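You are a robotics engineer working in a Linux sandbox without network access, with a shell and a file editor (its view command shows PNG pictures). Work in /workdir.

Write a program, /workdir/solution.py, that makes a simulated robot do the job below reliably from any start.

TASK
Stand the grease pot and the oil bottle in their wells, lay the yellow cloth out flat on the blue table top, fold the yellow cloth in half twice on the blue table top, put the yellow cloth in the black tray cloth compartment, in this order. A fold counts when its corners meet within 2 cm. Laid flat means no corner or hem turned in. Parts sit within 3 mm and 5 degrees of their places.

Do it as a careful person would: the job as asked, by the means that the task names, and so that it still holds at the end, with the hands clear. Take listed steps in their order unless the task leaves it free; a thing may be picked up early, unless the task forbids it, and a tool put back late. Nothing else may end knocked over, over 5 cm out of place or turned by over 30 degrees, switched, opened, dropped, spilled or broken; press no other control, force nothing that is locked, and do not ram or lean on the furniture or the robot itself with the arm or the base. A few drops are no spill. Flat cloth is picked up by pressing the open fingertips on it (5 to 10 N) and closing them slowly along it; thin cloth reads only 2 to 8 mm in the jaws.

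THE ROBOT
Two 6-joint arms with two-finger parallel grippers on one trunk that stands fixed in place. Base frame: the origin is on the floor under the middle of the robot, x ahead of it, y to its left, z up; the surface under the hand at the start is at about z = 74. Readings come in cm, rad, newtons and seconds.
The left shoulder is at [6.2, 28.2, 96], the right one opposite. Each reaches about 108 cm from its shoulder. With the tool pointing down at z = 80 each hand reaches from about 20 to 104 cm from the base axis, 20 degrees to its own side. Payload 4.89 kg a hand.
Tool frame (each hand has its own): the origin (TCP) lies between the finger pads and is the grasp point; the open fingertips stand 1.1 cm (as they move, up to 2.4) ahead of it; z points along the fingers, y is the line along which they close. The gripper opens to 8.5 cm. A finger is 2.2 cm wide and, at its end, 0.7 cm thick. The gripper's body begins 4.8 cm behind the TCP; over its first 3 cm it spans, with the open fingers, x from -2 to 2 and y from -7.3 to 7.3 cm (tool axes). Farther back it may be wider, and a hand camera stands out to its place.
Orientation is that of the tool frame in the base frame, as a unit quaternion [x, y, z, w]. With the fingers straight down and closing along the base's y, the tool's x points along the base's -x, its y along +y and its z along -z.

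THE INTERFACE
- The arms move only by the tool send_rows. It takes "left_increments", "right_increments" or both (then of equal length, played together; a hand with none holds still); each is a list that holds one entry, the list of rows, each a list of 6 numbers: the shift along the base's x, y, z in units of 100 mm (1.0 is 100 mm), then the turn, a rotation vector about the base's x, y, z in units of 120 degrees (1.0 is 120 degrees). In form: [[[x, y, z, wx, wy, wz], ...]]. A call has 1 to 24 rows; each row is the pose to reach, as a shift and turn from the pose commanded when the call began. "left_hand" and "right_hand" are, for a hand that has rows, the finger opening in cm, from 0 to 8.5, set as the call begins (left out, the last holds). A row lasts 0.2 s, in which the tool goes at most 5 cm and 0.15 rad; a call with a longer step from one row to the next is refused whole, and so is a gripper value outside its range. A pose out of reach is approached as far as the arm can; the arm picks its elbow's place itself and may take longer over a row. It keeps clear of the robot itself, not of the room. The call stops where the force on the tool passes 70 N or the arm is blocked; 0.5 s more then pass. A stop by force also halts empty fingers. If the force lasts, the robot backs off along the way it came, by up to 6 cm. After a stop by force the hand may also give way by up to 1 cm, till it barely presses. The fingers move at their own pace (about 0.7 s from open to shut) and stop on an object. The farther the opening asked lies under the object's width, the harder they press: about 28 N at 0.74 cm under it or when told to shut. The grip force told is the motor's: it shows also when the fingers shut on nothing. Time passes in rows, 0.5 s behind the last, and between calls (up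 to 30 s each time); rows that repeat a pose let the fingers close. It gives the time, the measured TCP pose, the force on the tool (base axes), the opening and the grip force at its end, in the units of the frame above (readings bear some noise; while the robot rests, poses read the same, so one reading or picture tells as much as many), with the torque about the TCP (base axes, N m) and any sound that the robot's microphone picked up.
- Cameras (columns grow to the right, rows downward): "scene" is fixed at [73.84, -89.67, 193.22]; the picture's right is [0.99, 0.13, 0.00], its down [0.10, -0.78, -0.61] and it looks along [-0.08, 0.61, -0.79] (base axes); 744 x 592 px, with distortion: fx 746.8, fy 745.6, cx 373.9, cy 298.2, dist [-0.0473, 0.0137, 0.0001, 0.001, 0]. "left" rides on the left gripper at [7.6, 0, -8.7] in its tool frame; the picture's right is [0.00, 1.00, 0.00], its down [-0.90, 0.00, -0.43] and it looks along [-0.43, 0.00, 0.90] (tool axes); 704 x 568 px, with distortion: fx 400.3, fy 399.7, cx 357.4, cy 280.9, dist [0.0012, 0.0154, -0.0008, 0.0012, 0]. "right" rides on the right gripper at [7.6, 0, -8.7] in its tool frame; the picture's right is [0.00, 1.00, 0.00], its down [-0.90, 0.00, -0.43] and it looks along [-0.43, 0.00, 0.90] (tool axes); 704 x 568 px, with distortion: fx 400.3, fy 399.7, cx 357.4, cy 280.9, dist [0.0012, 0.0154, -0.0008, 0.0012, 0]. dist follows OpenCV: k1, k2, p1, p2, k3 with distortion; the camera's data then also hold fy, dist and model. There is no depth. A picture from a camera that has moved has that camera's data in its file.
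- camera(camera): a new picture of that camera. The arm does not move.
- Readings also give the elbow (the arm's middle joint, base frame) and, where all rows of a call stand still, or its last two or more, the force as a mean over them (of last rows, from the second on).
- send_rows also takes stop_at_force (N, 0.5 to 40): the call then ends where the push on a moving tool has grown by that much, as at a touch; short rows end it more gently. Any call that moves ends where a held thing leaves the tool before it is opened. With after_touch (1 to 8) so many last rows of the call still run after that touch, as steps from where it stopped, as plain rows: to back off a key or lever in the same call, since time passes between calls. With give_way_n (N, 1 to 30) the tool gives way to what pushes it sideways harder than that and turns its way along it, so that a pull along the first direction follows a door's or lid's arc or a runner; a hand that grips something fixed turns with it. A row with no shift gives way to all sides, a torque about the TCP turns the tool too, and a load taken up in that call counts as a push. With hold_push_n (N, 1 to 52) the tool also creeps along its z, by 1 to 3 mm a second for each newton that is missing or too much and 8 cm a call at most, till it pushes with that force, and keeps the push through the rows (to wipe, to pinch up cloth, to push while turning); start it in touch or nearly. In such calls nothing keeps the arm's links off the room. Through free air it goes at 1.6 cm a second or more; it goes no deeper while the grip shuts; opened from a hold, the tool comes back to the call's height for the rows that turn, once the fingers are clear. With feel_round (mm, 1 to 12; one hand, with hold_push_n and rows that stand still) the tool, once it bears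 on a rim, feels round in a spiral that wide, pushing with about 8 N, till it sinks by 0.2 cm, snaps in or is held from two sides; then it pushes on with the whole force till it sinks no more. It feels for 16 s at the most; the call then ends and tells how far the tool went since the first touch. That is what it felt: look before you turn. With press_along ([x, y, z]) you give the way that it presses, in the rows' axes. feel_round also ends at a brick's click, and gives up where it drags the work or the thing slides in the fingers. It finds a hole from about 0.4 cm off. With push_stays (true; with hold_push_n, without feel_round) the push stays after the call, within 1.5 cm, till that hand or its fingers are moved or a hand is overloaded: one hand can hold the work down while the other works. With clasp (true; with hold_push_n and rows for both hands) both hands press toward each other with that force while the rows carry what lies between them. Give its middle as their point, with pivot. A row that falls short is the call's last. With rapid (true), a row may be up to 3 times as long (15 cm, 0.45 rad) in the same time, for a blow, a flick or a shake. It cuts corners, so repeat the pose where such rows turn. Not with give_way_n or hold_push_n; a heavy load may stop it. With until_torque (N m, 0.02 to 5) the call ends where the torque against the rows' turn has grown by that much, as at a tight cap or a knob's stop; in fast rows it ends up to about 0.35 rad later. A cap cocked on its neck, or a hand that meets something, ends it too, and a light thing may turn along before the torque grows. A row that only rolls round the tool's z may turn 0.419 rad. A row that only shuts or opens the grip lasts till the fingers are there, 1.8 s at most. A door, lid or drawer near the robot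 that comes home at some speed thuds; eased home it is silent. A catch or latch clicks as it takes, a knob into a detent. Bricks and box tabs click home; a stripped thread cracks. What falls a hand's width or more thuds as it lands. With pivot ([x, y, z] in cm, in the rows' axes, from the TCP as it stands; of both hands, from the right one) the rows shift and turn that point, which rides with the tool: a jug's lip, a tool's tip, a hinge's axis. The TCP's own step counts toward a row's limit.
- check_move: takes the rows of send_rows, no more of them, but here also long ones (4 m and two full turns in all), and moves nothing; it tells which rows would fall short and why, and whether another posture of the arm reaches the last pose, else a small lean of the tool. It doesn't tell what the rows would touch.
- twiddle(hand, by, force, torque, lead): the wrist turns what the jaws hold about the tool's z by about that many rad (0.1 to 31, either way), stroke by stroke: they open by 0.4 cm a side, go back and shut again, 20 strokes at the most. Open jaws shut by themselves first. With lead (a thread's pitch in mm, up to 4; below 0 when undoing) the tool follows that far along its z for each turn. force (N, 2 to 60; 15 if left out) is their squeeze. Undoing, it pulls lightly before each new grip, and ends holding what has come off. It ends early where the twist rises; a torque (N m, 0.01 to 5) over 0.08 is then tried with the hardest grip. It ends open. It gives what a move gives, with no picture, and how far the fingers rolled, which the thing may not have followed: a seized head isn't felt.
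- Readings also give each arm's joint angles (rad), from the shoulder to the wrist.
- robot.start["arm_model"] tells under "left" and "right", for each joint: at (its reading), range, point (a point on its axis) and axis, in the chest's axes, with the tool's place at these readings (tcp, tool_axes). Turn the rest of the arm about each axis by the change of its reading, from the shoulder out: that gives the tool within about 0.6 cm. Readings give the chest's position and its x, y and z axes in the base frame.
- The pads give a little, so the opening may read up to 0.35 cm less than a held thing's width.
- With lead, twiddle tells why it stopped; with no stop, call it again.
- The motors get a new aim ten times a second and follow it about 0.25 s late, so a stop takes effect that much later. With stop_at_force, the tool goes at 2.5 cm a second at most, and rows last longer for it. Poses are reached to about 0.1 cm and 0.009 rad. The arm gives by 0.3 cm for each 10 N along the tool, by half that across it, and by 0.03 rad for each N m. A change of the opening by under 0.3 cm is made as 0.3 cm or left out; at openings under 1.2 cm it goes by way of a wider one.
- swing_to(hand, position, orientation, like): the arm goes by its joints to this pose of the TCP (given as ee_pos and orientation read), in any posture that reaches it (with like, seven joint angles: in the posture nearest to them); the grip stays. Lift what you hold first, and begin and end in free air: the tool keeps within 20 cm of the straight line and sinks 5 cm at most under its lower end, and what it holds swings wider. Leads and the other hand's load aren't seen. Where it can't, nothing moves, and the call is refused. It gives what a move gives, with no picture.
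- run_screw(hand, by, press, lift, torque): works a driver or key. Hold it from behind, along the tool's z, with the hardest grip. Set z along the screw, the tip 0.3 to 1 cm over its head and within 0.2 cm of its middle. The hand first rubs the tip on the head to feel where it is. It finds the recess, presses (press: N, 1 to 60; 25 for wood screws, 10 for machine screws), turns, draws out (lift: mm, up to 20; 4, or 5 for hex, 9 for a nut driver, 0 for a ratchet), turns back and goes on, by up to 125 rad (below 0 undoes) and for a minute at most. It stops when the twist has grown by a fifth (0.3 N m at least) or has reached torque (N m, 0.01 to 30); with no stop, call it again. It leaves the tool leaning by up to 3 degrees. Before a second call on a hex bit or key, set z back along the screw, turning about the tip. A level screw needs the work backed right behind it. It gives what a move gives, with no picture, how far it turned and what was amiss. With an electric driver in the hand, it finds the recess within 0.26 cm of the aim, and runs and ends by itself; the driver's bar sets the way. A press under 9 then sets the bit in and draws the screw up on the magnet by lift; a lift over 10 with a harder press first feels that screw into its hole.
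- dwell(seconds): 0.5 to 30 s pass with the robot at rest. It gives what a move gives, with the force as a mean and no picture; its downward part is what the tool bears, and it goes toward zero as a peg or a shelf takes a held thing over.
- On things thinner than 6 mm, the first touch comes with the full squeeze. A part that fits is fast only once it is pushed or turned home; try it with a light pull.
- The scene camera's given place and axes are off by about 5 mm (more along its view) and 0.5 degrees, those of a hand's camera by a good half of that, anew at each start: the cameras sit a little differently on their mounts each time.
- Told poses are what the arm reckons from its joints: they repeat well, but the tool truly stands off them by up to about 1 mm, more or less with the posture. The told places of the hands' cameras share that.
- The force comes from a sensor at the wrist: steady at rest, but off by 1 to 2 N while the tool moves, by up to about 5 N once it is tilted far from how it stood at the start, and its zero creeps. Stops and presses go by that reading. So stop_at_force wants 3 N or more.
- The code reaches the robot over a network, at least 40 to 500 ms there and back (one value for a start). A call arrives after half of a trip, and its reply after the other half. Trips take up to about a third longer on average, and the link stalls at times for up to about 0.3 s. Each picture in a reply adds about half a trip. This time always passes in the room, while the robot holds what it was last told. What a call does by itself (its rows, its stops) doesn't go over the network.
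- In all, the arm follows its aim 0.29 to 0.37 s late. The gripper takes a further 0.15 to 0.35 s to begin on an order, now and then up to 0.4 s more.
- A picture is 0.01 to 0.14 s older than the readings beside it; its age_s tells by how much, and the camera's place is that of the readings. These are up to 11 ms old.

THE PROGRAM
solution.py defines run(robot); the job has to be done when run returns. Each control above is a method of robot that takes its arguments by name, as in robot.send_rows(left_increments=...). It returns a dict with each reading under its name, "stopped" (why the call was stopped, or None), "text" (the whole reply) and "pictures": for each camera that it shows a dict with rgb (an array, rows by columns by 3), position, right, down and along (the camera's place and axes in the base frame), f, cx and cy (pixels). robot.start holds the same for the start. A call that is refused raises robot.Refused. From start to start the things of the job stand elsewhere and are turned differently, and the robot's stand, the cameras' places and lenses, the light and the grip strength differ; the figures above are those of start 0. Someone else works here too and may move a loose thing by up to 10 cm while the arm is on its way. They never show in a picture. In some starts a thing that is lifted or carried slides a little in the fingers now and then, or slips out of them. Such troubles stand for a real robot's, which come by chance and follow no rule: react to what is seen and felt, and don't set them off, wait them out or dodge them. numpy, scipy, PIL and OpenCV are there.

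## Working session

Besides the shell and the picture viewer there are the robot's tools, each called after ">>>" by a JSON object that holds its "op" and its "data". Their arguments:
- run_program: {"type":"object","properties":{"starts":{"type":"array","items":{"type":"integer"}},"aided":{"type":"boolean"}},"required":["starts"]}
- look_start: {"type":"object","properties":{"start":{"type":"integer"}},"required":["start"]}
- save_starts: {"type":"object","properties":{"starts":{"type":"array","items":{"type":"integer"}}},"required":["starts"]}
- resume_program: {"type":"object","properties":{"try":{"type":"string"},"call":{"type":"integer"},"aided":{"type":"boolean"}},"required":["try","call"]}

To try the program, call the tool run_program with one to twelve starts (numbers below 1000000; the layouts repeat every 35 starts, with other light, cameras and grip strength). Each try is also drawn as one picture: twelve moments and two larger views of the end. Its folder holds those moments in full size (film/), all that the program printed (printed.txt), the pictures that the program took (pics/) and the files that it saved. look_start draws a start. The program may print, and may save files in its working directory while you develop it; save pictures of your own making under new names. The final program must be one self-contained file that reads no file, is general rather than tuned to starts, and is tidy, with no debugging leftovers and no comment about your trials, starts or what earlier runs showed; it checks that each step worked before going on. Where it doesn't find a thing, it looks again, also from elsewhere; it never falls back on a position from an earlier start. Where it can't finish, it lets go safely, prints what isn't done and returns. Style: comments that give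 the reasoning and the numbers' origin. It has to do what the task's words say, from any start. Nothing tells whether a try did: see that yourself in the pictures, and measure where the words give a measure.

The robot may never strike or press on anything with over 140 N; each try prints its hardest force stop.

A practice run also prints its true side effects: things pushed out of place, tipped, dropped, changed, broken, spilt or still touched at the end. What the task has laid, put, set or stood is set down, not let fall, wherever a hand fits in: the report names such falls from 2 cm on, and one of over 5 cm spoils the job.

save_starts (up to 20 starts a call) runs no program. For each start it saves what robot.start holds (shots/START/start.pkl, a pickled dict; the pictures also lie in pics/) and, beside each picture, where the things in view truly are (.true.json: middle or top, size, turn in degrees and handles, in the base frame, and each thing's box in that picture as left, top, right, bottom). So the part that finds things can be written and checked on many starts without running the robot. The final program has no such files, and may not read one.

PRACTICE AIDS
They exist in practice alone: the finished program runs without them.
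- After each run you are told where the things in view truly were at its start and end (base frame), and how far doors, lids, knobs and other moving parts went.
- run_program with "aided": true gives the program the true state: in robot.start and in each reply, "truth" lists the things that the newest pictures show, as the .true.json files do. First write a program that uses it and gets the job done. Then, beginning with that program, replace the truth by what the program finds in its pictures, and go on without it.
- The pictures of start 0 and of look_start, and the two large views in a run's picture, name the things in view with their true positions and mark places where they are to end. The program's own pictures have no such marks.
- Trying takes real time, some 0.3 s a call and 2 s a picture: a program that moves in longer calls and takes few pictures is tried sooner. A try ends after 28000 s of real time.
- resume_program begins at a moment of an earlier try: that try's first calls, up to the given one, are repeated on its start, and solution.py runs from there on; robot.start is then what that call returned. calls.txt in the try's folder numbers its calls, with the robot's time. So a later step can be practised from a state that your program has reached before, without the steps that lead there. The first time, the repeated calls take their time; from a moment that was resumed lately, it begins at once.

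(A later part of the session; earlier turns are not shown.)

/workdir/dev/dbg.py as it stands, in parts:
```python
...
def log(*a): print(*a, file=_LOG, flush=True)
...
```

>>> {"op": "run_program", "data": {"starts": [700,702,703,704,711,735,737,738,739,746,772,781], "aided": true}}

```text
start 700: the program ran to its end; ended at 762 s after 381 calls; force stops 0; side effects: kit cloth is still touched; picture: runs/064_start700/film.png
truly, at the start (base frame, cm): grease pot middle [77.4, 27.9, 76.7], turned -50.0 degrees; oil bottle middle [69.3, 19.3, 78.2], turned 151.0 degrees; yellow cloth middle [59.3, -0.4, 76.1], its own corners [[68.7, -2.6, 74.4], [59.7, 1.5, 74.1], [52.6, 11.4, 75.2], [59.2, -12.0, 74.1]], 30% lying open; blue table top top [64.8, -1.3, 74.0], turned 90.0 degrees; black tray cloth compartment top [52.0, 22.2, 74.4], turned 90.0 degrees; black tray middle [48.8, 22.2, 75.5], turned -90.0 degrees; red tape gun middle [50.2, 54.4, 76.9], turned 10.0 degrees
truly, at the end (base frame, cm): grease pot middle [37.8, 24.0, 77.1], turned -54.0 degrees; oil bottle middle [37.8, 18.2, 78.6], turned 122.0 degrees; yellow cloth middle [62.0, -13.9, 74.1], its own corners [[47.1, -29.0, 75.7], [76.8, -29.3, 75.3], [77.6, 1.6, 74.1], [46.4, 2.3, 74.1]], 100% lying open; blue table top top [64.8, -1.3, 74.0], turned 90.0 degrees; black tray cloth compartment top [52.1, 22.2, 74.4], turned 90.0 degrees; copper choke middle [59.5, -48.5, 75.8], turned -90.0 degrees; copper choke middle [66.5, -48.5, 75.8], turned -90.0 degrees; brush clip middle [59.5, -54.7, 75.5], turned -90.0 degrees; thumb nut middle [74.0, -48.5, 76.3], turned -90.0 degrees; motor brush middle [66.5, -54.7, 75.7], turned -90.0 degrees; motor bearing middle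 [59.5, -61.0, 75.3], turned -90.0 degrees; motor parts board middle [67.0, -58.0, 75.3], turned -90.0 degrees; thumb nut middle [74.0, -54.5, 76.3], turned -90.0 degrees; motor brush middle [66.5, -60.5, 75.7], turned -90.0 degrees; red tape gun middle [50.2, 54.4, 76.9], turned 10.0 degrees; bearing cap middle [73.8, -60.5, 75.6], turned -90.0 degrees

start 702: the program ran to its end; ended at 775 s after 400 calls; force stops 0; side effects: kit cloth is still touched; picture: runs/064_start702/film.png
truly, at the start (base frame, cm): grease pot middle [66.8, 8.3, 76.7], turned 87.0 degrees; oil bottle middle [67.5, 16.1, 78.2], turned 106.0 degrees; yellow cloth middle [50.1, -7.8, 75.9], its own corners [[59.5, -8.3, 74.1], [49.8, -6.9, 74.1], [48.3, 2.7, 75.3], [47.6, -21.0, 74.1]], 27% lying open; blue table top top [54.8, -1.3, 74.0], turned 90.0 degrees; black tray cloth compartment top [42.0, 22.2, 74.4], turned 90.0 degrees; black tray middle [38.8, 22.2, 75.5], turned -90.0 degrees; thumb nut middle [64.0, -48.5, 76.3], turned -90.0 degrees; copper choke middle [56.5, -48.5, 75.8], turned -90.0 degrees
truly, at the end (base frame, cm): grease pot middle [27.7, 24.0, 77.1], turned 83.0 degrees; oil bottle middle [27.7, 18.1, 78.6], turned 102.0 degrees; yellow cloth middle [60.7, -9.2, 74.1], its own corners [[46.0, 6.5, 75.6], [76.4, 6.5, 74.1], [76.5, -24.9, 74.7], [46.4, -24.9, 75.3]], 100% lying open; blue table top top [54.8, -1.3, 74.0], turned 90.0 degrees; black tray cloth compartment top [42.0, 22.2, 74.4], turned 90.0 degrees; black tray middle [38.8, 22.2, 75.5], turned -90.0 degrees; brush clip middle [49.5, -54.7, 75.5], turned -90.0 degrees; copper choke middle [49.5, -48.5, 75.8], turned -90.0 degrees; motor bearing middle [49.5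, -61.0, 75.3], turned -90.0 degrees; motor bearing middle [49.5, -67.0, 75.3], turned -90.0 degrees; copper choke middle [56.5, -48.5, 75.8], turned -90.0 degrees; motor brush middle [56.5, -54.7, 75.7], turned -90.0 degrees

start 703: the program ran to its end; ended at 534 s after 328 calls; force stops 0; side effects: none; picture: runs/064_start703/film.png
truly, at the start (base frame, cm): grease pot middle [82.9, 14.1, 76.7], turned 87.0 degrees; oil bottle middle [78.2, 3.1, 78.2], turned -61.0 degrees; yellow cloth middle [59.3, -8.5, 76.2], its own corners [[68.5, -11.3, 74.5], [59.0, -7.9, 74.1], [52.9, 1.4, 76.3], [59.2, -20.3, 74.1]], 27% lying open; blue table top top [69.8, -11.3, 74.0], turned 90.0 degrees; black tray cloth compartment top [57.0, 12.2, 74.4], turned 90.0 degrees; red tape gun middle [55.2, 44.4, 76.9], turned 10.0 degrees; black tray middle [53.8, 12.2, 75.5], turned -90.0 degrees; order label middle [74.3, 62.0, 81.5], turned -90.0 degrees; label feeder middle [76.9, 62.0, 77.7], turned -90.0 degrees; brown carton right top flap middle [60.3, 65.0, 74.5], turned to -0.0 degrees (shut 90.0, open 0.0); copper choke middle [64.5, -58.5, 75.8], turned -90.0 degrees; brown carton back top flap middle [60.7, 68.0, 75.1], turned to 0.0 degrees (shut 90.0, open 0.0); brown carton right wall middle [51.8, 65.0, 74.5], turned to 2.0 degrees (shut 90.0, open 0.0)
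truly, at the end (base frame, cm): grease pot middle [42.7, 14.0, 77.1], turned 82.0 degrees; oil bottle middle [42.7, 8.2, 78.6], turned -65.0 degrees; yellow cloth middle [57.0, 13.2, 74.9], its own corners [[49.1, 5.8, 75.2], [50.5, 5.5, 75.1], [51.3, 4.9, 75.4], [49.4, 6.0, 75.4]], 26% lying open; blue table top top [69.8, -11.3, 74.0], turned 90.0 degrees; black tray cloth compartment top [57.1, 12.2, 74.4], turned 90.0 degrees; black tray middle [53.8, 12.2, 75.5], turned -90.0 degrees
truly, parts that move: brown carton right top flap turns from 90 (shut) to 0 (open) degrees: -0 at the start, -0 to -0 on the way, -0 at the end; brown carton back top flap turns from 90 (shut) to 0 (open) degrees: 0 at the start, 0 to 0 on the way, 0 at the end; brown carton right wall turns from 90 (shut) to 0 (open) degrees: 2 at the start, 2 to 2 on the way, 2 at the end; brown carton right bottom flap turns from 90 (shut) to 0 (open) degrees: -0 at the start, -0 to -0 on the way, -0 at the end; brown carton back bottom flap turns from 90 (shut) to 0 (open) degrees: 0 at the start, 0 to 0 on the way, 0 at the end

start 704: the program ran to its end; ended at 643 s after 345 calls; force stops 0; side effects: none; picture: runs/064_start704/film.png
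truly, at the start (base frame, cm): grease pot middle [59.0, 25.7, 76.7], turned -156.0 degrees; oil bottle middle [63.6, 17.4, 78.2], turned -92.0 degrees; yellow cloth middle [51.9, -3.8, 76.0], its own corners [[62.3, -6.4, 74.1], [51.1, -2.3, 74.1], [50.5, 7.0, 78.1], [47.9, -15.6, 74.1]], 25% lying open; blue table top top [54.8, -1.3, 74.0], turned 90.0 degrees; black tray cloth compartment top [42.0, 22.2, 74.4], turned 90.0 degrees; copper choke middle [49.5, -48.5, 75.8], turned -90.0 degrees; copper choke middle [56.5, -48.5, 75.8], turned -90.0 degrees; thumb nut middle [64.0, -48.5, 76.3], turned -90.0 degrees; black tray middle [38.8, 22.2, 75.5], turned -90.0 degrees
truly, at the end (base frame, cm): grease pot middle [27.7, 24.0, 77.1], turned 157.0 degrees; oil bottle middle [27.8, 18.3, 78.6], turned -87.0 degrees; yellow cloth middle [42.1, 22.3, 74.9], its own corners [[34.5, 16.0, 75.8], [35.1, 14.7, 75.1], [34.5, 14.4, 75.0], [34.9, 14.0, 74.8]], 26% lying open; blue table top top [54.8, -1.3, 74.0], turned 90.0 degrees; black tray cloth compartment top [42.1, 22.5, 74.4], turned 91.0 degrees; black tray middle [38.8, 22.4, 75.5], turned -89.0 degrees; brush clip middle [49.5, -54.7, 75.5], turned -90.0 degrees; copper choke middle [49.5, -48.5, 75.8], turned -90.0 degrees; motor bearing middle [49.5, -61.0, 75.3], turned -90.0 degrees; motor bearing middle [49.5, -67.0, 75.3], turned -90.0 degrees; copper choke middle [56.5, -48.5, 75.8], turned -90.0 degrees; motor brush middle [56.5, -54.7, 75.7], turned -90.0 degrees

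start 711: the program ran to its end; ended at 703 s after 440 calls; force stops 0; side effects: none; picture: runs/064_start711/film.png
truly, at the start (base frame, cm): grease pot middle [67.3, 18.1, 76.7], turned 108.0 degrees; oil bottle middle [72.5, 3.3, 78.2], turned 86.0 degrees; yellow cloth middle [48.1, -2.5, 76.3], its own corners [[56.7, -6.7, 74.3], [48.3, -1.7, 74.1], [49.0, 3.0, 75.7], [45.9, -14.2, 74.1]], 24% lying open; blue table top top [59.8, -6.3, 74.0], turned 90.0 degrees; black tray middle [43.8, 17.2, 75.5], turned -90.0 degrees; red tape gun middle [45.2, 49.4, 76.9], turned 10.0 degrees
truly, at the end (base frame, cm): oil bottle middle [32.7, 13.3, 78.6], turned 96.0 degrees; yellow cloth middle [49.1, -24.3, 74.5], its own corners [[42.0, -32.7, 74.1], [43.0, -31.1, 75.8], [43.1, -31.8, 74.9], [43.1, -32.7, 75.9]], 26% lying open; blue table top top [59.8, -6.3, 74.0], turned 90.0 degrees; black tray cloth compartment top [47.0, 17.2, 74.4], turned 90.0 degrees; red tape gun middle [45.2, 49.4, 76.9], turned 10.0 degrees; copper choke middle [54.5, -53.5, 75.8], turned -90.0 degrees; copper choke middle [61.5, -53.5, 75.8], turned -90.0 degrees; brown carton right bottom flap middle [33.3, 70.0, 74.5], turned to -0.0 degrees (shut 90.0, open 0.0); brown carton right wall middle [41.8, 70.0, 74.5], turned to 2.0 degrees (shut 90.0, open 0.0); brown carton back bottom flap middle [32.9, 73.0, 75.1], turned to 0.0 degrees (shut 90.0, open 0.0)
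truly, parts that move: brown carton right bottom flap turns from 90 (shut) to 0 (open) degrees: -0 at the start, -0 to -0 on the way, -0 at the end; brown carton right wall turns from 90 (shut) to 0 (open) degrees: 2 at the start, 2 to 2 on the way, 2 at the end; brown carton back bottom flap turns from 90 (shut) to 0 (open) degrees: 0 at the start, 0 to 0 on the way, 0 at the end

start 735: the program ran to its end; ended at 536 s after 270 calls; force stops 0; side effects: none; picture: runs/064_start735/film.png
truly, at the start (base frame, cm): grease pot middle [77.4, 27.9, 76.7], turned -50.0 degrees; oil bottle middle [69.3, 19.3, 78.2], turned 151.0 degrees; yellow cloth middle [59.3, -0.4, 76.1], its own corners [[68.7, -2.6, 74.4], [59.7, 1.5, 74.1], [52.6, 11.4, 75.2], [59.2, -12.0, 74.1]], 30% lying open; blue table top top [64.8, -1.3, 74.0], turned 90.0 degrees; black tray cloth compartment top [52.0, 22.2, 74.4], turned 90.0 degrees; red tape gun middle [50.2, 54.4, 76.9], turned 10.0 degrees; black tray middle [48.8, 22.2, 75.5], turned -90.0 degrees; order label middle [69.3, 72.0, 81.5], turned -90.0 degrees; copper choke middle [66.5, -48.5, 75.8], turned -90.0 degrees; copper choke middle [59.5, -48.5, 75.8], turned -90.0 degrees; label feeder middle [71.9, 72.0, 77.7], turned -90.0 degrees; thumb nut middle [74.0, -48.5, 76.3], turned -90.0 degrees
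truly, at the end (base frame, cm): grease pot middle [37.7, 24.0, 77.1], turned -52.0 degrees; oil bottle middle [37.7, 18.3, 78.6], turned 164.0 degrees; yellow cloth middle [52.1, 22.8, 75.1], its own corners [[45.0, 15.1, 74.9], [45.9, 15.1, 75.3], [44.2, 15.6, 75.2], [45.2, 14.6, 74.9]], 25% lying open; blue table top top [64.8, -1.3, 74.0], turned 90.0 degrees; black tray cloth compartment top [52.0, 22.3, 74.4], turned 90.0 degrees; black tray middle [48.8, 22.3, 75.5], turned -90.0 degrees
truly, parts that move: brown carton right wall turns from 90 (shut) to 0 (open) degrees: 2 at the start, 2 to 2 on the way, 2 at the end

start 737: the program ran to its end; ended at 762 s after 471 calls; force stops 0; side effects: none; picture: runs/064_start737/film.png
truly, at the start (base frame, cm): grease pot middle [66.8, 8.3, 76.7], turned 87.0 degrees; oil bottle middle [67.5, 16.1, 78.2], turned 106.0 degrees; yellow cloth middle [50.1, -7.8, 75.9], its own corners [[59.5, -8.3, 74.1], [49.8, -6.9, 74.1], [48.3, 2.7, 75.3], [47.6, -21.0, 74.1]], 27% lying open; blue table top top [54.8, -1.3, 74.0], turned 90.0 degrees; black tray cloth compartment top [42.0, 22.2, 74.4], turned 90.0 degrees; red tape gun middle [40.2, 54.4, 76.9], turned 10.0 degrees; thumb nut middle [64.0, -48.5, 76.3], turned -90.0 degrees; black tray middle [38.8, 22.2, 75.5], turned -90.0 degrees; copper choke middle [56.5, -48.5, 75.8], turned -90.0 degrees; order label middle [59.3, 72.0, 81.5], turned -90.0 degrees
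truly, at the end (base frame, cm): grease pot middle [27.7, 24.1, 77.1], turned 91.0 degrees; oil bottle middle [27.7, 18.1, 78.6], turned 110.0 degrees; yellow cloth middle [59.1, -10.6, 74.2], its own corners [[44.8, -26.3, 75.4], [74.6, -26.2, 74.8], [74.4, 5.3, 75.1], [44.7, 3.7, 75.0]], 99% lying open; blue table top top [54.8, -1.3, 74.0], turned 90.0 degrees; black tray middle [38.8, 22.2, 75.5], turned -90.0 degrees; brush clip middle [49.5, -54.7, 75.5], turned -90.0 degrees; copper choke middle [49.5, -48.5, 75.8], turned -90.0 degrees; motor bearing middle [49.5, -61.0, 75.3], turned -90.0 degrees; motor bearing middle [49.5, -67.0, 75.3], turned -90.0 degrees; copper choke middle [56.5, -48.5, 75.8], turned -90.0 degrees; motor brush middle [56.5, -54.7, 75.7], turned -90.0 degrees

start 738: the program ran to its end; ended at 639 s after 352 calls; force stops 0; side effects: none; picture: runs/064_start738/film.png
truly, at the start (base frame, cm): grease pot middle [82.9, 14.2, 76.7], turned 87.0 degrees; oil bottle middle [78.2, 3.1, 78.2], turned -61.0 degrees; yellow cloth middle [59.3, -8.5, 76.2], its own corners [[68.5, -11.3, 74.5], [59.0, -7.9, 74.1], [52.9, 1.4, 76.3], [59.2, -20.3, 74.1]], 27% lying open; blue table top top [69.8, -11.3, 74.0], turned 90.0 degrees; black tray cloth compartment top [57.0, 12.2, 74.4], turned 90.0 degrees; red tape gun middle [55.2, 44.4, 76.9], turned 10.0 degrees; copper choke middle [64.5, -58.5, 75.8], turned -90.0 degrees; copper choke middle [71.5, -58.5, 75.8], turned -90.0 degrees; order label middle [74.3, 62.0, 81.5], turned -90.0 degrees; thumb nut middle [79.0, -58.5, 76.3], turned -90.0 degrees; black tray middle [53.8, 12.2, 75.5], turned -90.0 degrees; brush clip middle [64.5, -64.7, 75.5],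 turned -90.0 degrees; motor brush middle [71.5, -64.7, 75.7], turned -90.0 degrees; label feeder middle [76.9, 62.0, 77.7], turned -90.0 degrees; thumb nut middle [79.0, -64.5, 76.3], turned -90.0 degrees
truly, at the end (base frame, cm): grease pot middle [42.7, 14.3, 77.1], turned 94.0 degrees; oil bottle middle [42.7, 8.5, 78.6], turned -57.0 degrees; yellow cloth middle [57.3, 12.0, 75.1], its own corners [[54.9, 2.1, 77.7], [46.7, 9.9, 75.0], [56.3, 2.2, 77.2], [55.8, 2.4, 77.0]], 27% lying open; blue table top top [69.8, -11.3, 74.0], turned 90.0 degrees; black tray cloth compartment top [57.1, 12.6, 74.4], turned 91.0 degrees; black tray middle [53.8, 12.6, 75.5], turned -89.0 degrees
truly, parts that move: brown carton right bottom flap turns from 90 (shut) to 0 (open) degrees: -0 at the start, -0 to -0 on the way, -0 at the end; brown carton back bottom flap turns from 90 (shut) to 0 (open) degrees: 0 at the start, 0 to 0 on the way, 0 at the end

start 739: the program ran to its end; ended at 589 s after 341 calls; force stops 0; side effects: none; picture: runs/064_start739/film.png
truly, at the start (base frame, cm): grease pot middle [59.0, 25.7, 76.7], turned -156.0 degrees; oil bottle middle [63.6, 17.4, 78.2], turned -92.0 degrees; yellow cloth middle [51.9, -3.8, 76.0], its own corners [[62.3, -6.4, 74.1], [51.1, -2.3, 74.1], [50.5, 7.0, 78.1], [47.9, -15.6, 74.1]], 25% lying open; blue table top top [54.8, -1.3, 74.0], turned 90.0 degrees; black tray cloth compartment top [42.0, 22.2, 74.4], turned 90.0 degrees; black tray middle [38.8, 22.2, 75.5], turned -90.0 degrees; red tape gun middle [40.2, 54.4, 76.9], turned 10.0 degrees; thumb nut middle [64.0, -48.5, 76.3], turned -90.0 degrees; copper choke middle [56.5, -48.5, 75.8], turned -90.0 degrees
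truly, at the end (base frame, cm): grease pot middle [27.7, 24.0, 77.1], turned 148.0 degrees; oil bottle middle [27.8, 18.2, 78.6], turned -95.0 degrees; yellow cloth middle [42.0, 22.4, 75.0], its own corners [[33.9, 13.7, 74.5], [34.4, 16.3, 75.2], [35.3, 15.1, 75.1], [34.9, 15.3, 75.2]], 27% lying open; blue table top top [54.8, -1.3, 74.0], turned 90.0 degrees; black tray cloth compartment top [42.1, 22.2, 74.4], turned 90.0 degrees; black tray middle [38.8, 22.2, 75.5], turned -90.0 degrees; brush clip middle [49.5, -54.7, 75.5], turned -90.0 degrees; copper choke middle [49.5, -48.5, 75.8], turned -90.0 degrees; motor bearing middle [49.5, -61.0, 75.3], turned -90.0 degrees; motor bearing middle [49.5, -67.0, 75.3], turned -90.0 degrees; copper choke middle [56.5, -48.5, 75.8], turned -90.0 degrees; motor brush middle [56.5, -54.7, 75.7], turned -90.0 degrees

start 746: the program ran to its end; ended at 730 s after 364 calls; force stops 0; side effects: kit cloth is still touched; picture: runs/064_start746/film.png
truly, at the start (base frame, cm): grease pot middle [67.3, 18.1, 76.7], turned 108.0 degrees; oil bottle middle [72.5, 3.3, 78.2], turned 86.0 degrees; yellow cloth middle [48.1, -2.5, 76.3], its own corners [[56.7, -6.7, 74.3], [48.3, -1.7, 74.1], [49.0, 3.0, 75.7], [45.9, -14.2, 74.1]], 24% lying open; blue table top top [59.8, -6.3, 74.0], turned 90.0 degrees; black tray cloth compartment top [47.0, 17.2, 74.4], turned 90.0 degrees; thumb nut middle [69.0, -53.5, 76.3], turned -90.0 degrees; copper choke middle [61.5, -53.5, 75.8], turned -90.0 degrees; copper choke middle [54.5, -53.5, 75.8], turned -90.0 degrees; thumb nut middle [69.0, -59.5, 76.3], turned -90.0 degrees; motor brush middle [61.5, -59.7, 75.7], turned -90.0 degrees; red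 tape gun middle [45.2, 49.4, 76.9], turned 10.0 degrees; brush clip middle [54.5, -59.7, 75.5], turned -90.0 degrees; black tray middle [43.8, 17.2, 75.5], turned -90.0 degrees; motor parts board middle [62.0, -63.0, 75.3], turned -90.0 degrees; bearing cap middle [68.8, -65.5, 75.6], turned -90.0 degrees; label feeder middle [66.9, 67.0, 77.7], turned -90.0 degrees
truly, at the end (base frame, cm): grease pot middle [32.6, 19.1, 77.1], turned 112.0 degrees; oil bottle middle [32.7, 13.3, 78.6], turned 89.0 degrees; yellow cloth middle [47.6, -2.3, 76.5], its own corners [[40.2, -9.4, 74.3], [41.9, -9.5, 74.7], [39.7, -8.0, 74.1], [40.2, -9.6, 74.1]], 20% lying open; black tray middle [43.8, 17.2, 75.5], turned -90.0 degrees; copper choke middle [54.5, -53.5, 75.8], turned -90.0 degrees; brush clip middle [54.5, -59.7, 75.5], turned -90.0 degrees
truly, parts that move: brown carton right bottom flap turns from 90 (shut) to 0 (open) degrees: -0 at the start, -0 to -0 on the way, -0 at the end; brown carton right wall turns from 90 (shut) to 0 (open) degrees: 2 at the start, 2 to 2 on the way, 2 at the end; brown carton back bottom flap turns from 90 (shut) to 0 (open) degrees: 0 at the start, 0 to 0 on the way, 0 at the end

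start 772: the program ran to its end; ended at 549 s after 292 calls; force stops 0; side effects: none; picture: runs/064_start772/film.png
truly, at the start (base frame, cm): grease pot middle [66.8, 8.3, 76.7], turned 87.0 degrees; oil bottle middle [67.5, 16.1, 78.2], turned 106.0 degrees; yellow cloth middle [50.1, -7.8, 75.9], its own corners [[59.5, -8.3, 74.1], [49.8, -6.9, 74.1], [48.3, 2.7, 75.3], [47.6, -21.0, 74.1]], 27% lying open; blue table top top [54.8, -1.3, 74.0], turned 90.0 degrees; black tray cloth compartment top [42.0, 22.2, 74.4], turned 90.0 degrees; black tray middle [38.8, 22.2, 75.5], turned -90.0 degrees; red tape gun middle [40.2, 54.4, 76.9], turned 10.0 degrees
truly, at the end (base frame, cm): yellow cloth middle [50.5, -19.4, 74.1], its own corners [[34.8, -3.6, 74.7], [66.3, -3.6, 74.1], [66.0, -35.2, 74.4], [34.9, -35.0, 74.9]], 100% lying open; blue table top top [54.8, -1.3, 74.0], turned 90.0 degrees; black tray cloth compartment top [42.1, 22.2, 74.4], turned 90.0 degrees; red tape gun middle [40.2, 54.4, 76.9], turned 10.0 degrees; copper choke middle [49.5, -48.5, 75.8], turned -90.0 degrees; brush clip middle [49.5, -54.7, 75.5], turned -90.0 degrees; motor bearing middle [49.5, -61.0, 75.3], turned -90.0 degrees; copper choke middle [56.5, -48.5, 75.8], turned -90.0 degrees; motor bearing middle [49.5, -67.0, 75.3], turned -90.0 degrees; motor brush middle [56.5, -54.7, 75.7], turned -90.0 degrees
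Stopped: the cloth lies out of reach for folding.
Not done: lay the cloth out flat; fold the cloth twice; put the cloth in its compartment.

start 781: the program ran to its end; ended at 653 s after 364 calls; force stops 0; side effects: none; picture: runs/064_start781/film.png
truly, at the start (base frame, cm): grease pot middle [67.3, 18.1, 76.7], turned 108.0 degrees; oil bottle middle [72.5, 3.3, 78.2], turned 86.0 degrees; yellow cloth middle [48.1, -2.5, 76.3], its own corners [[56.7, -6.7, 74.3], [48.3, -1.7, 74.1], [49.0, 3.0, 75.7], [45.9, -14.2, 74.1]], 24% lying open; blue table top top [59.8, -6.3, 74.0], turned 90.0 degrees; black tray cloth compartment top [47.0, 17.2, 74.4], turned 90.0 degrees; copper choke middle [61.5, -53.5, 75.8], turned -90.0 degrees; copper choke middle [54.5, -53.5, 75.8], turned -90.0 degrees; thumb nut middle [69.0, -53.5, 76.3], turned -90.0 degrees; red tape gun middle [45.2, 49.4, 76.9], turned 10.0 degrees; black tray middle [43.8, 17.2, 75.5], turned -90.0 degrees; motor brush middle [61.5, -59.7, 75.7], turned -90.0 degrees; brush clip middle [54.5, -59.7, 75.5], turned -90.0 degrees; thumb nut middle [69.0, -59.5, 76.3], turned -90.0 degrees; label feeder middle [66.9, 67.0, 77.7], turned -90.0 degrees
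truly, at the end (base frame, cm): grease pot middle [32.8, 19.1, 77.1], turned 113.0 degrees; oil bottle middle [32.9, 13.4, 78.6], turned 85.0 degrees; yellow cloth middle [47.0, 18.2, 74.8], its own corners [[39.9, 9.9, 74.5], [39.7, 11.2, 75.2], [39.9, 10.7, 75.2], [39.9, 9.9, 74.9]], 26% lying open; blue table top top [59.8, -6.3, 74.0], turned 90.0 degrees; black tray cloth compartment top [47.2, 17.6, 74.4], turned 91.0 degrees; black tray middle [44.0, 17.5, 75.5], turned -89.0 degrees; copper choke middle [54.5, -53.5, 75.8], turned -90.0 degrees; brush clip middle [54.5, -59.7, 75.5], turned -90.0 degrees
truly, parts that move: brown carton right bottom flap turns from 90 (shut) to 0 (open) degrees: -0 at the start, -0 to -0 on the way, -0 at the end; brown carton right wall turns from 90 (shut) to 0 (open) degrees: 2 at the start, 2 to 2 on the way, 2 at the end; brown carton back bottom flap turns from 90 (shut) to 0 (open) degrees: 0 at the start, 0 to 0 on the way, 0 at the end
```

```bash
cd /workdir; cat > tools/sum.sh <<'EOF'
#!/bin/bash
# sum.sh RUN [EXTRA PATTERN]: the fold stages of a run
for d in /workdir/runs/$1_*; do echo "== $(basename $d)"; awk -v x="${2:-^NONE}" '/^   #/{n=$1} /^VAR|^FOLD1|^STACK|^Attempt|^Stopped|^Not done|^The job|Error/||$0~x{if($0!~/pressed/)print n, $0} /^FLAT DONE/{print n, $0}' $d/log.txt | sed -E 's/\([0-3], \[/[/g; s/\]\)/]/g; s/\.0\b//g; s/, /,/g; s/  */ /g; s/-0\b([^.])/0\1/g; s/STACK |FOLD1 |T-B //g; s/Pinch//' | cut -c1-130; done
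EOF
chmod +x tools/sum.sh; tools/sum.sh 064 '^SHIFT'
```

```text
== 064_start700
#63 VAR (gap=3.5,outside=0.7,lean=0.08,slide=1.5) 0.5
== 064_start702
#64 VAR (gap=3.2,outside=0.6,lean=0.08,slide=0.7) 0.5
== 064_start703
#78 VAR (gap=3.5,outside=0.7,lean=0.08,slide=1.5) 0.535
#216 FLAT DONE
#228 SHIFT left [-1.02 0.03]
#229 SHIFT right [-1.2 0.46]
#234 carried2 [ 0.2 -0.5 0.6] [0.6 0.1 0.1] z [0.8 1.4]
#264 smoothed2 [-0.1 -0.4 0.2] [ 0.4 0. -0.1] z [0.9 0.9]
#285 SHIFT right [-1.19 -0.23]
#290 carried4 3d 3 xy 3 [[-0.8,0.1,0.9],[1.7,-0.9,1],[0.5,0.7,1.6],[-1.2,0,0.8]]
#300 smoothed4 3d 3 xy 3 [[-1,0.5,0.9],[1.5,-0.6,0.5],[0.6,-0.2,0.3],[-1.2,0.4,0.8]]
#320 down 3d 2.5 xy 2.5 [[-0.7,0.4,1.3],[1.2,-0.6,1.3],[0.4,-0.1,1.1],[-1.1,0.3,1.1]]
#324 drawn 3d 2.4 xy 2.4 [[-0.7,0.4,1.3],[1.2,-0.7,1.3],[0.4,-0.1,1],[-1,0.2,1.1]]
== 064_start704
#76 VAR (gap=3.2,outside=0.6,lean=0.08,slide=0.7) 0.535
#233 FLAT DONE
#245 SHIFT left [-0.92 0.55]
#246 SHIFT right [-0.95 -0.2 ]
#251 carried2 [ 1.2 -0.5 1.6] [ 0.7 -0.2 1.4] z [0. 0.4]
#281 smoothed2 [ 0.2 -0.4 1.5] [-0.3 0. 0.9] z [0. 0.2]
#302 SHIFT right [-0.29 -0.15]
#307 carried4 3d 1.7 xy 1.1 [[-0.4,-0.3,0.3],[0.2,0.1,0.4],[0.2,0.6,1.5],[0,-0.3,0.1]]
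#317 smoothed4 3d 1.7 xy 0.9 [[-0.4,-0.2,0.3],[0.2,0.1,0.4],[0.1,0.6,1.5],[0.1,-0.4,0.1]]
#337 down 3d 2.2 xy 2 [[-0.3,-0.4,1],[0.4,-0.1,1],[-0.2,1.2,1.7],[0.2,-0.8,0.8]]
#341 drawn 3d 2.3 xy 2 [[-0.2,-0.4,0.9],[0.4,-0.1,1],[-0.2,1.2,1.7],[0.1,-0.8,0.7]]
== 064_start711
#94 VAR (gap=3.5,outside=0.7,lean=0.08,slide=1.5) 0.5
#356 FLAT DONE
#368 SHIFT left [-0.46 0.28]
#369 SHIFT right [-0.99 0.09]
#374 carried2 [ 3.3 -0.1 0.1] [3.4 0.2 0.1] z [0.8 0.8]
#404 smoothed2 [-0.2 -0.6 1.1] [2.1 0. 0.9] z [0.8 0.6]
#425 SHIFT right [-0.17 -0.18]
#430 carried4 3d 2.6 xy 1.9 [[0.3,-0.6,1.7],[0.3,0.3,0.8],[0.3,1,1.8],[-0.8,-0.6,0]]
#440 smoothed4 3d 2.5 xy 1.9 [[0.3,-0.6,1.8],[0.3,0.3,0.8],[0.2,1,1.7],[-0.8,-0.6,0]]
== 064_start735
#75 VAR (gap=3.2,outside=0.6,lean=0.08,slide=0.7) 0.5
#158 FLAT DONE
#170 SHIFT left [-0.15 -0.58]
#171 SHIFT right [-0.46 0.57]
#176 carried2 [ 1.5 -0.4 0.2] [0.2 0.7 0.4] z [0.1 0.5]
#206 smoothed2 [ 1.7 -0.3 0. ] [-0.5 1. 0.1] z [0.2 0.3]
#227 SHIFT right [-0.46 0.03]
#232 carried4 3d 1.9 xy 1.7 [[-0.3,0.3,0.2],[0.8,-0.1,0.9],[-0.8,0.5,1.3],[0.3,-0.7,0.3]]
#242 smoothed4 3d 1.9 xy 1.8 [[-0.2,0.2,0.2],[0.8,-0.1,0.8],[-0.9,0.6,1.1],[0.4,-0.8,0.3]]
#262 down 3d 1.8 xy 1.8 [[0,-0.1,0.8],[0.8,0,1.2],[-0.9,0.5,1.2],[0.2,-0.6,0.8]]
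#266 drawn 3d 1.8 xy 1.8 [[-0.1,0,0.8],[0.8,0,1.2],[-0.9,0.5,1.1],[0.1,-0.5,0.8]]
== 064_start737
#76 VAR (gap=3.5,outside=0.7,lean=0.08,slide=1.5) 0.535
== 064_start738
#154 VAR (gap=3.2,outside=0.6,lean=0.08,slide=0.7) 0.535
#252 FLAT DONE
#264 SHIFT left [-0.56 0.46]
#265 SHIFT right [-0.61 -0.2 ]
#270 carried2 [-0.3 -0.2 0.5] [ 0.5 0.4 -0.2] z [1.4 0.7]
#288 smoothed2 [ 0.2 -0.2 0. ] [ 0.8 0.2 -0.3] z [1. 0.6]
#309 SHIFT right [-0.43 -0.25]
#314 carried4 3d 17.9 xy 17.9 [[1,-4.2,0.3],[1.1,-4,0.9],[-2.4,13,0],[0.1,-4.7,0.5]]
#324 smoothed4 3d 17.6 xy 17.6 [[0.9,-4.2,0.3],[1.2,-4.2,0.8],[-2.3,12.9,0],[0.1,-4.5,0.3]]
#344 down 3d 12.4 xy 12.2 [[2.3,-1.8,3],[2.8,-1.9,3.2],[-6.7,5.8,0.9],[1.5,-2.1,3.7]]
#348 drawn 3d 12.5 xy 12.3 [[2.4,-1.7,2.9],[2.9,-1.9,3.1],[-6.7,5.8,0.9],[1.5,-2,3.6]]
== 064_start739
#64 VAR (gap=3.5,outside=0.7,lean=0.08,slide=1.5) 0.5
#241 FLAT DONE
#253 SHIFT left [-1.04 0.24]
#254 SHIFT right [-0.38 0.71]
#259 carried2 [2.7 0.2 1.2] [2.1 1.4 2.4] z [0.7 0. ]
#277 smoothed2 [1.2 0.3 0.5] [1.2 1.3 1.5] z [0.8 0. ]
#298 SHIFT right [-0.19 -0.04]
#303 carried4 3d 2.4 xy 2.1 [[0.1,0.4,0.7],[0.7,-0.2,0.8],[0,0.8,1.2],[-0.8,-1.1,0]]
#313 smoothed4 3d 2.3 xy 2.1 [[0.1,0.3,0.5],[0.7,-0.2,0.6],[-0.1,0.9,1],[-0.7,-1.1,0]]
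#333 down 3d 2.9 xy 2.8 [[0.3,0.2,1.1],[0.7,0,1],[-0.2,1.3,1.1],[-0.8,-1.4,0.4]]
#337 drawn 3d 2.7 xy 2.6 [[0.3,0.2,1.1],[0.7,0,1],[-0.2,1.2,1.1],[-0.7,-1.4,0.4]]
== 064_start746
#63 VAR (gap=3.2,outside=0.6,lean=0.08,slide=0.7) 0.5
#274 FLAT DONE
#286 SHIFT left [-0.82 -0.17]
#287 SHIFT right [-0.53 0.34]
#292 carried2 [ 1.8 0.2 -0.7] [1. 0.5 1.7] z [0.9 0. ]
#310 smoothed2 [ 1.9 0.4 -0.7] [0.2 0.5 1.3] z [0.9 0. ]
#331 SHIFT right [-0.45 -0.03]
#336 carried4 3d 2.6 xy 2.6 [[-0.2,-0.2,1.1],[1.5,-0.3,1],[-0.8,0.9,1.3],[-0.3,-0.6,0]]
#346 smoothed4 3d 2.4 xy 2.4 [[-0.3,-0.2,0.8],[1.4,-0.1,0.8],[-0.8,0.9,0.9],[-0.3,-0.5,0]]
== 064_start772
#64 VAR (gap=3.5,outside=0.7,lean=0.08,slide=1.5) 0.535
#290 FLAT DONE
#290 Stopped: the cloth lies out of reach for folding.
#292 Not done: lay the cloth out flat; fold the cloth twice; put the cloth in its compartment.
== 064_start781
#75 VAR (gap=3.2,outside=0.6,lean=0.08,slide=0.7) 0.535
#264 FLAT DONE
#276 SHIFT left [-0.71 0.22]
#277 SHIFT right [-0.91 -0.08]
#282 carried2 [ 0.6 -0.3 0.9] [0. 0.1 0.7] z [0.8 0.2]
#300 smoothed2 [ 0.1 -0.2 0.5] [0. 0. 0.5] z [0.8 0.2]
#321 SHIFT right [-0.65 -0.19]
#326 carried4 3d 1.5 xy 1.2 [[-0.2,-0.3,0.5],[0,0.1,0.7],[0.1,0.8,0.9],[-0.1,-0.4,0]]
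#336 smoothed4 3d 1.1 xy 0.9 [[-0.1,-0.3,0.5],[0.1,0.1,0.6],[0,0.6,0.7],[0,-0.3,0]]
#356 down 3d 1.4 xy 1.2 [[0,-0.5,0.8],[0,0.3,1.1],[-0.1,0.7,1.1],[0,-0.5,0.4]]
#360 drawn 3d 1.5 xy 1.3 [[0,-0.5,0.8],[0,0.3,1.1],[-0.1,0.8,1.1],[0,-0.5,0.4]]
```

```bash
cd /workdir && for s in 700 702 737 711; do echo "== $s"; awk '/^   #/{n=$1} /^CLOTH/{print n,$1,$2} /^PAIR/{print n,$1,$2,$NF} /^TIP|^QUAD|^TAUT|^FETCH|^RETRY/{print n, $0} /^FLAT DONE/{exit}' runs/064_start$s/log.txt | sed -E 's/\.0\b//g; s/, /,/g; s/  */ /g' | awk '$2=="TIP"{printf "t%s(%s,%s|%s) ", $3,$4,$5,substr($6,3); t=1; next} {if(t)print ""; t=0; print}' | cut -c1-420; done
```

```text
== 700
#65 CLOTH 292
#65 PAIR 1.92 -0.4
#77 TAUT 18.8 [0.21,0] 0.6 False
#85 CLOTH 299
#85 PAIR 2.24 flip
#97 RETRY right -0.79
#108 TAUT 26.7 [0.21,0.32] 0.4 False
#114 CLOTH 967
t0(0.07,0|0.2/0) t1(1.69,2.14|1.6/2.2) t2(0.98,0.92|2/1.2) t3(1.66,0.86|2.4/0.1) t1(0.47,0.75|0.4/0.8) t2(0.54,0.84|1.9/0.9) t3(1.99,0.42|5.6/0) t1(0.47,0.77|0.3/0.8) t2(0.75,0.94|1.5/1) t3(1.65,0.51|3.4/0) t1(0.23,0|0.1/0.1) t2(0.33,0.68|0.3/0.8) 
#283 QUAD 978 [30.5 31.6 31.5 31.6] [1.8 0. 0.4 0.2] [0.1 0.1 0.1 0.1] ridges 0 1:3.2/0 0:0.2/0 3:0.1/0.1 2:0.3/0.8
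#283 PAIR -0.72 flip
#295 RETRY left -1.03
#303 TAUT 28.6 [0.07,0.24] 0.4 True
#309 CLOTH 983
t0(1.87,0.85|2.5/1.5) t1(0.4,0.15|0.5/0) t2(0.32,0.08|1.2/0) t3(0.9,1.34|3.1/1.4) t0(0.72,0.9|0.8/1) t3(0.98,1.24|3/1.5) 
== 702
#66 CLOTH 271
#66 PAIR 1 flip
#80 TAUT 27 [0.25,0.29] 0.4 False
#86 CLOTH 913
t0(0.08,0.17|0.6/0.1) t1(0.96,0.4|2.7/0) t2(0.21,0.25|4.6/0.6) t3(2.32,0.42|3.6/1.3) t1(1.09,0.09|2/0) t3(0.39,0.93|0.4/1) t3(0.4,1.01|0.5/1.1) t3(0.42,0.92|0.5/1.1) t3(0.45,0.84|0.6/0.9) 
#197 QUAD 998 [31.3 31.9 31.6 31.6] [0. 0.4 0.1 0.9] [0.1 0.1 0.2 0.2] ridges 0 0:0.4/0.1 3:0.6/0.9 2:0.4/0.1 1:2/0
#197 PAIR -0.44 flip
#209 TAUT 28.4 [0.21,0.04] 0.4 True
#217 CLOTH 303
#217 PAIR 2.11 flip
#230 TAUT 25.3 [0.21,0.21] 0.4 False
#236 CLOTH 989
t0(0.06,0.33|0.2/0.3) t1(0.94,0.64|1.1/1) t2(0.41,1.31|2/1.5) t3(3.66,0.88|4.8/1.9) t1(0.91,0.58|1.1/1) t2(0.07,0.25|0.2/0.5) t3(1.72,0.95|1.9/1.9) t3(0.7,0.58|1.2/0.6) t3(0.82,1.34|0.6/1.3) t3(0.33,0.34|0.3/0.4) 
#368 QUAD 1005 [31.8 31.5 31.9 31.6] [0.3 0. 0.3 0.1] [0.1 0.3 0.1 0.2] ridges 0 3:0.3/0.4 0:0.1/0.3 1:1/1 2:0.2/0.5
#368 PAIR -0.43 flip
#380 TAUT 28.8 [0.21,0.25] 0.4 True
#386 CLOTH 989
t0(0.12,0.75|0.3/0.7) t1(0.62,0.15|0.7/0) 
== 737
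#78 CLOTH 255
#78 PAIR 0.92 flip
#91 RETRY right -0.03
#101 TAUT 26 [0.32,0.2] 0.4 False
#107 CLOTH 942
t0(0.04,0.08|0.2/0.1) t1(0.22,0|0.3/0) t2(0.24,1.39|1.7/1.4) t3(0.89,0.08|1.8/0.7) t2(0.56,0.25|1.9/0.2) t3(0.92,0.4|1.7/0.8) t2(0.02,0.33|0.5/0.3) 
#173 QUAD 978 [31.6 31.3 31.1 31.1] [0.1 0.6 0.2 0.2] [0.3 0.1 0.2 0.1] ridges 0 0:0.5/0.3 3:1/0.8 2:0.2/0.1 1:0.2/0
#173 PAIR -0.72 flip
#184 TAUT 28 [0.28,0.2] 0.4 True
#190 CLOTH 986
t0(0.8,0.42|0.7/0) t1(0.11,0.25|2.7/0.2) t2(2.63,0.82|3.4/1.6) t3(1.22,0.75|4/1.3) t0(1.05,0.52|0.8/0) t2(0.65,1.25|0.8/1.3) t3(0.19,0.76|2/0.8) t2(0.75,1.32|0.9/1.3) t3(0.41,1|0.5/1.1) t2(0.35,0.92|0.4/0.9) t3(0.3,0.59|1/0.7) t2(0.31,0.73|0.2/0.7) 
#360 QUAD 998 [31.8 31.6 31.6 31.4] [0.2 0.5 0.2 0.1] [0.1 0.2 0.2 0.1] ridges 0 2:0.2/0.7 3:0.8/0 0:0.2/0.1 1:0.2/0.7
#360 PAIR -0.34 flip
#371 TAUT 28.4 [0.28,0.24] 0.4 True
#377 CLOTH 991
t0(0.93,0.18|1.3/0.7) t1(0.26,0|3.3/0) t2(3.19,0.74|3.9/1.2) t3(inf,0|11.5/1.5) t0(0.91,0.12|1.2/0.7) t2(2.08,5.24|1.7/4.2) t2(2.02,5.32|1.8/4.2) t2(2.01,5.23|1.9/4.2) t2(2.03,5.3|1.9/4.2) 
#444 QUAD 974 [31.6 31.6 31.1 30.6] [0.5 0.7 0.3 0.3] [0.2 0.1 0.5 0.3] ridges 0 0:0.9/1.5 3:1.3/0.7 2:0.2/0 1:1.9/4.2
#444 PAIR 0.47 flip
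#456 TAUT 27.7 [0.24,0.28] 0.4 True
#462 CLOTH 989
t0(0.48,0.66|0.6/0.7) t1(0.41,0.9|0.6/1) 
== 711
#98 CLOTH 233
#98 PAIR 0.73 -0
#111 TAUT 23.2 [0.21,0.21] 0.2 False
#117 CLOTH 734
#117 PAIR 0.9 0.2
#130 TAUT 25.9 [0.31,0.23] 0.2 False
#136 CLOTH 909
t0(-0.06,0.17|0.4/0.2) t1(0.34,0.17|0.7/0.1) t2(1.08,1.51|2.5/1.5) t3(1.02,-0.01|1.4/0) t2(0.51,1|0.3/1.1) t3(1.43,0.08|1.8/0) t2(0.24,0.74|0.3/0.8) 
#209 QUAD 974 [31.6 31.1 31. 31.3] [0. 1.3 0.2 0.4] [0.2 0.1 0.2 0.2] ridges 0 2:0.3/0.8 3:1.2/0 0:0.3/0.2 1:0.3/0
#209 PAIR -0.73 flip
#220 TAUT 28 [0.23,0.23] 0.2 True
#226 CLOTH 984
t0(1.85,1.25|1.6/1.3) t1(0.19,-0.08|0/0) t2(1.35,1.31|2.2/1.6) t3(1.26,1.07|4/1.1) t0(0.57,0.67|0.3/0.7) t2(1.43,0.91|1.9/0.9) t3(0.28,0.85|1.3/0.8) t0(0.5,0.59|0.2/0.7) t2(0.44,0.5|0.3/0.6) t3(0.27,0.67|0.1/0.8) 
#356 QUAD 972 [31.4 31.2 31.1 30.9] [0.3 0.2 0. 0.1] [0.2 0.2 0.3 0.2] ridges 0 1:0.4/0.6 0:0/0.8 3:0.2/0.7 2:0.3/0
```

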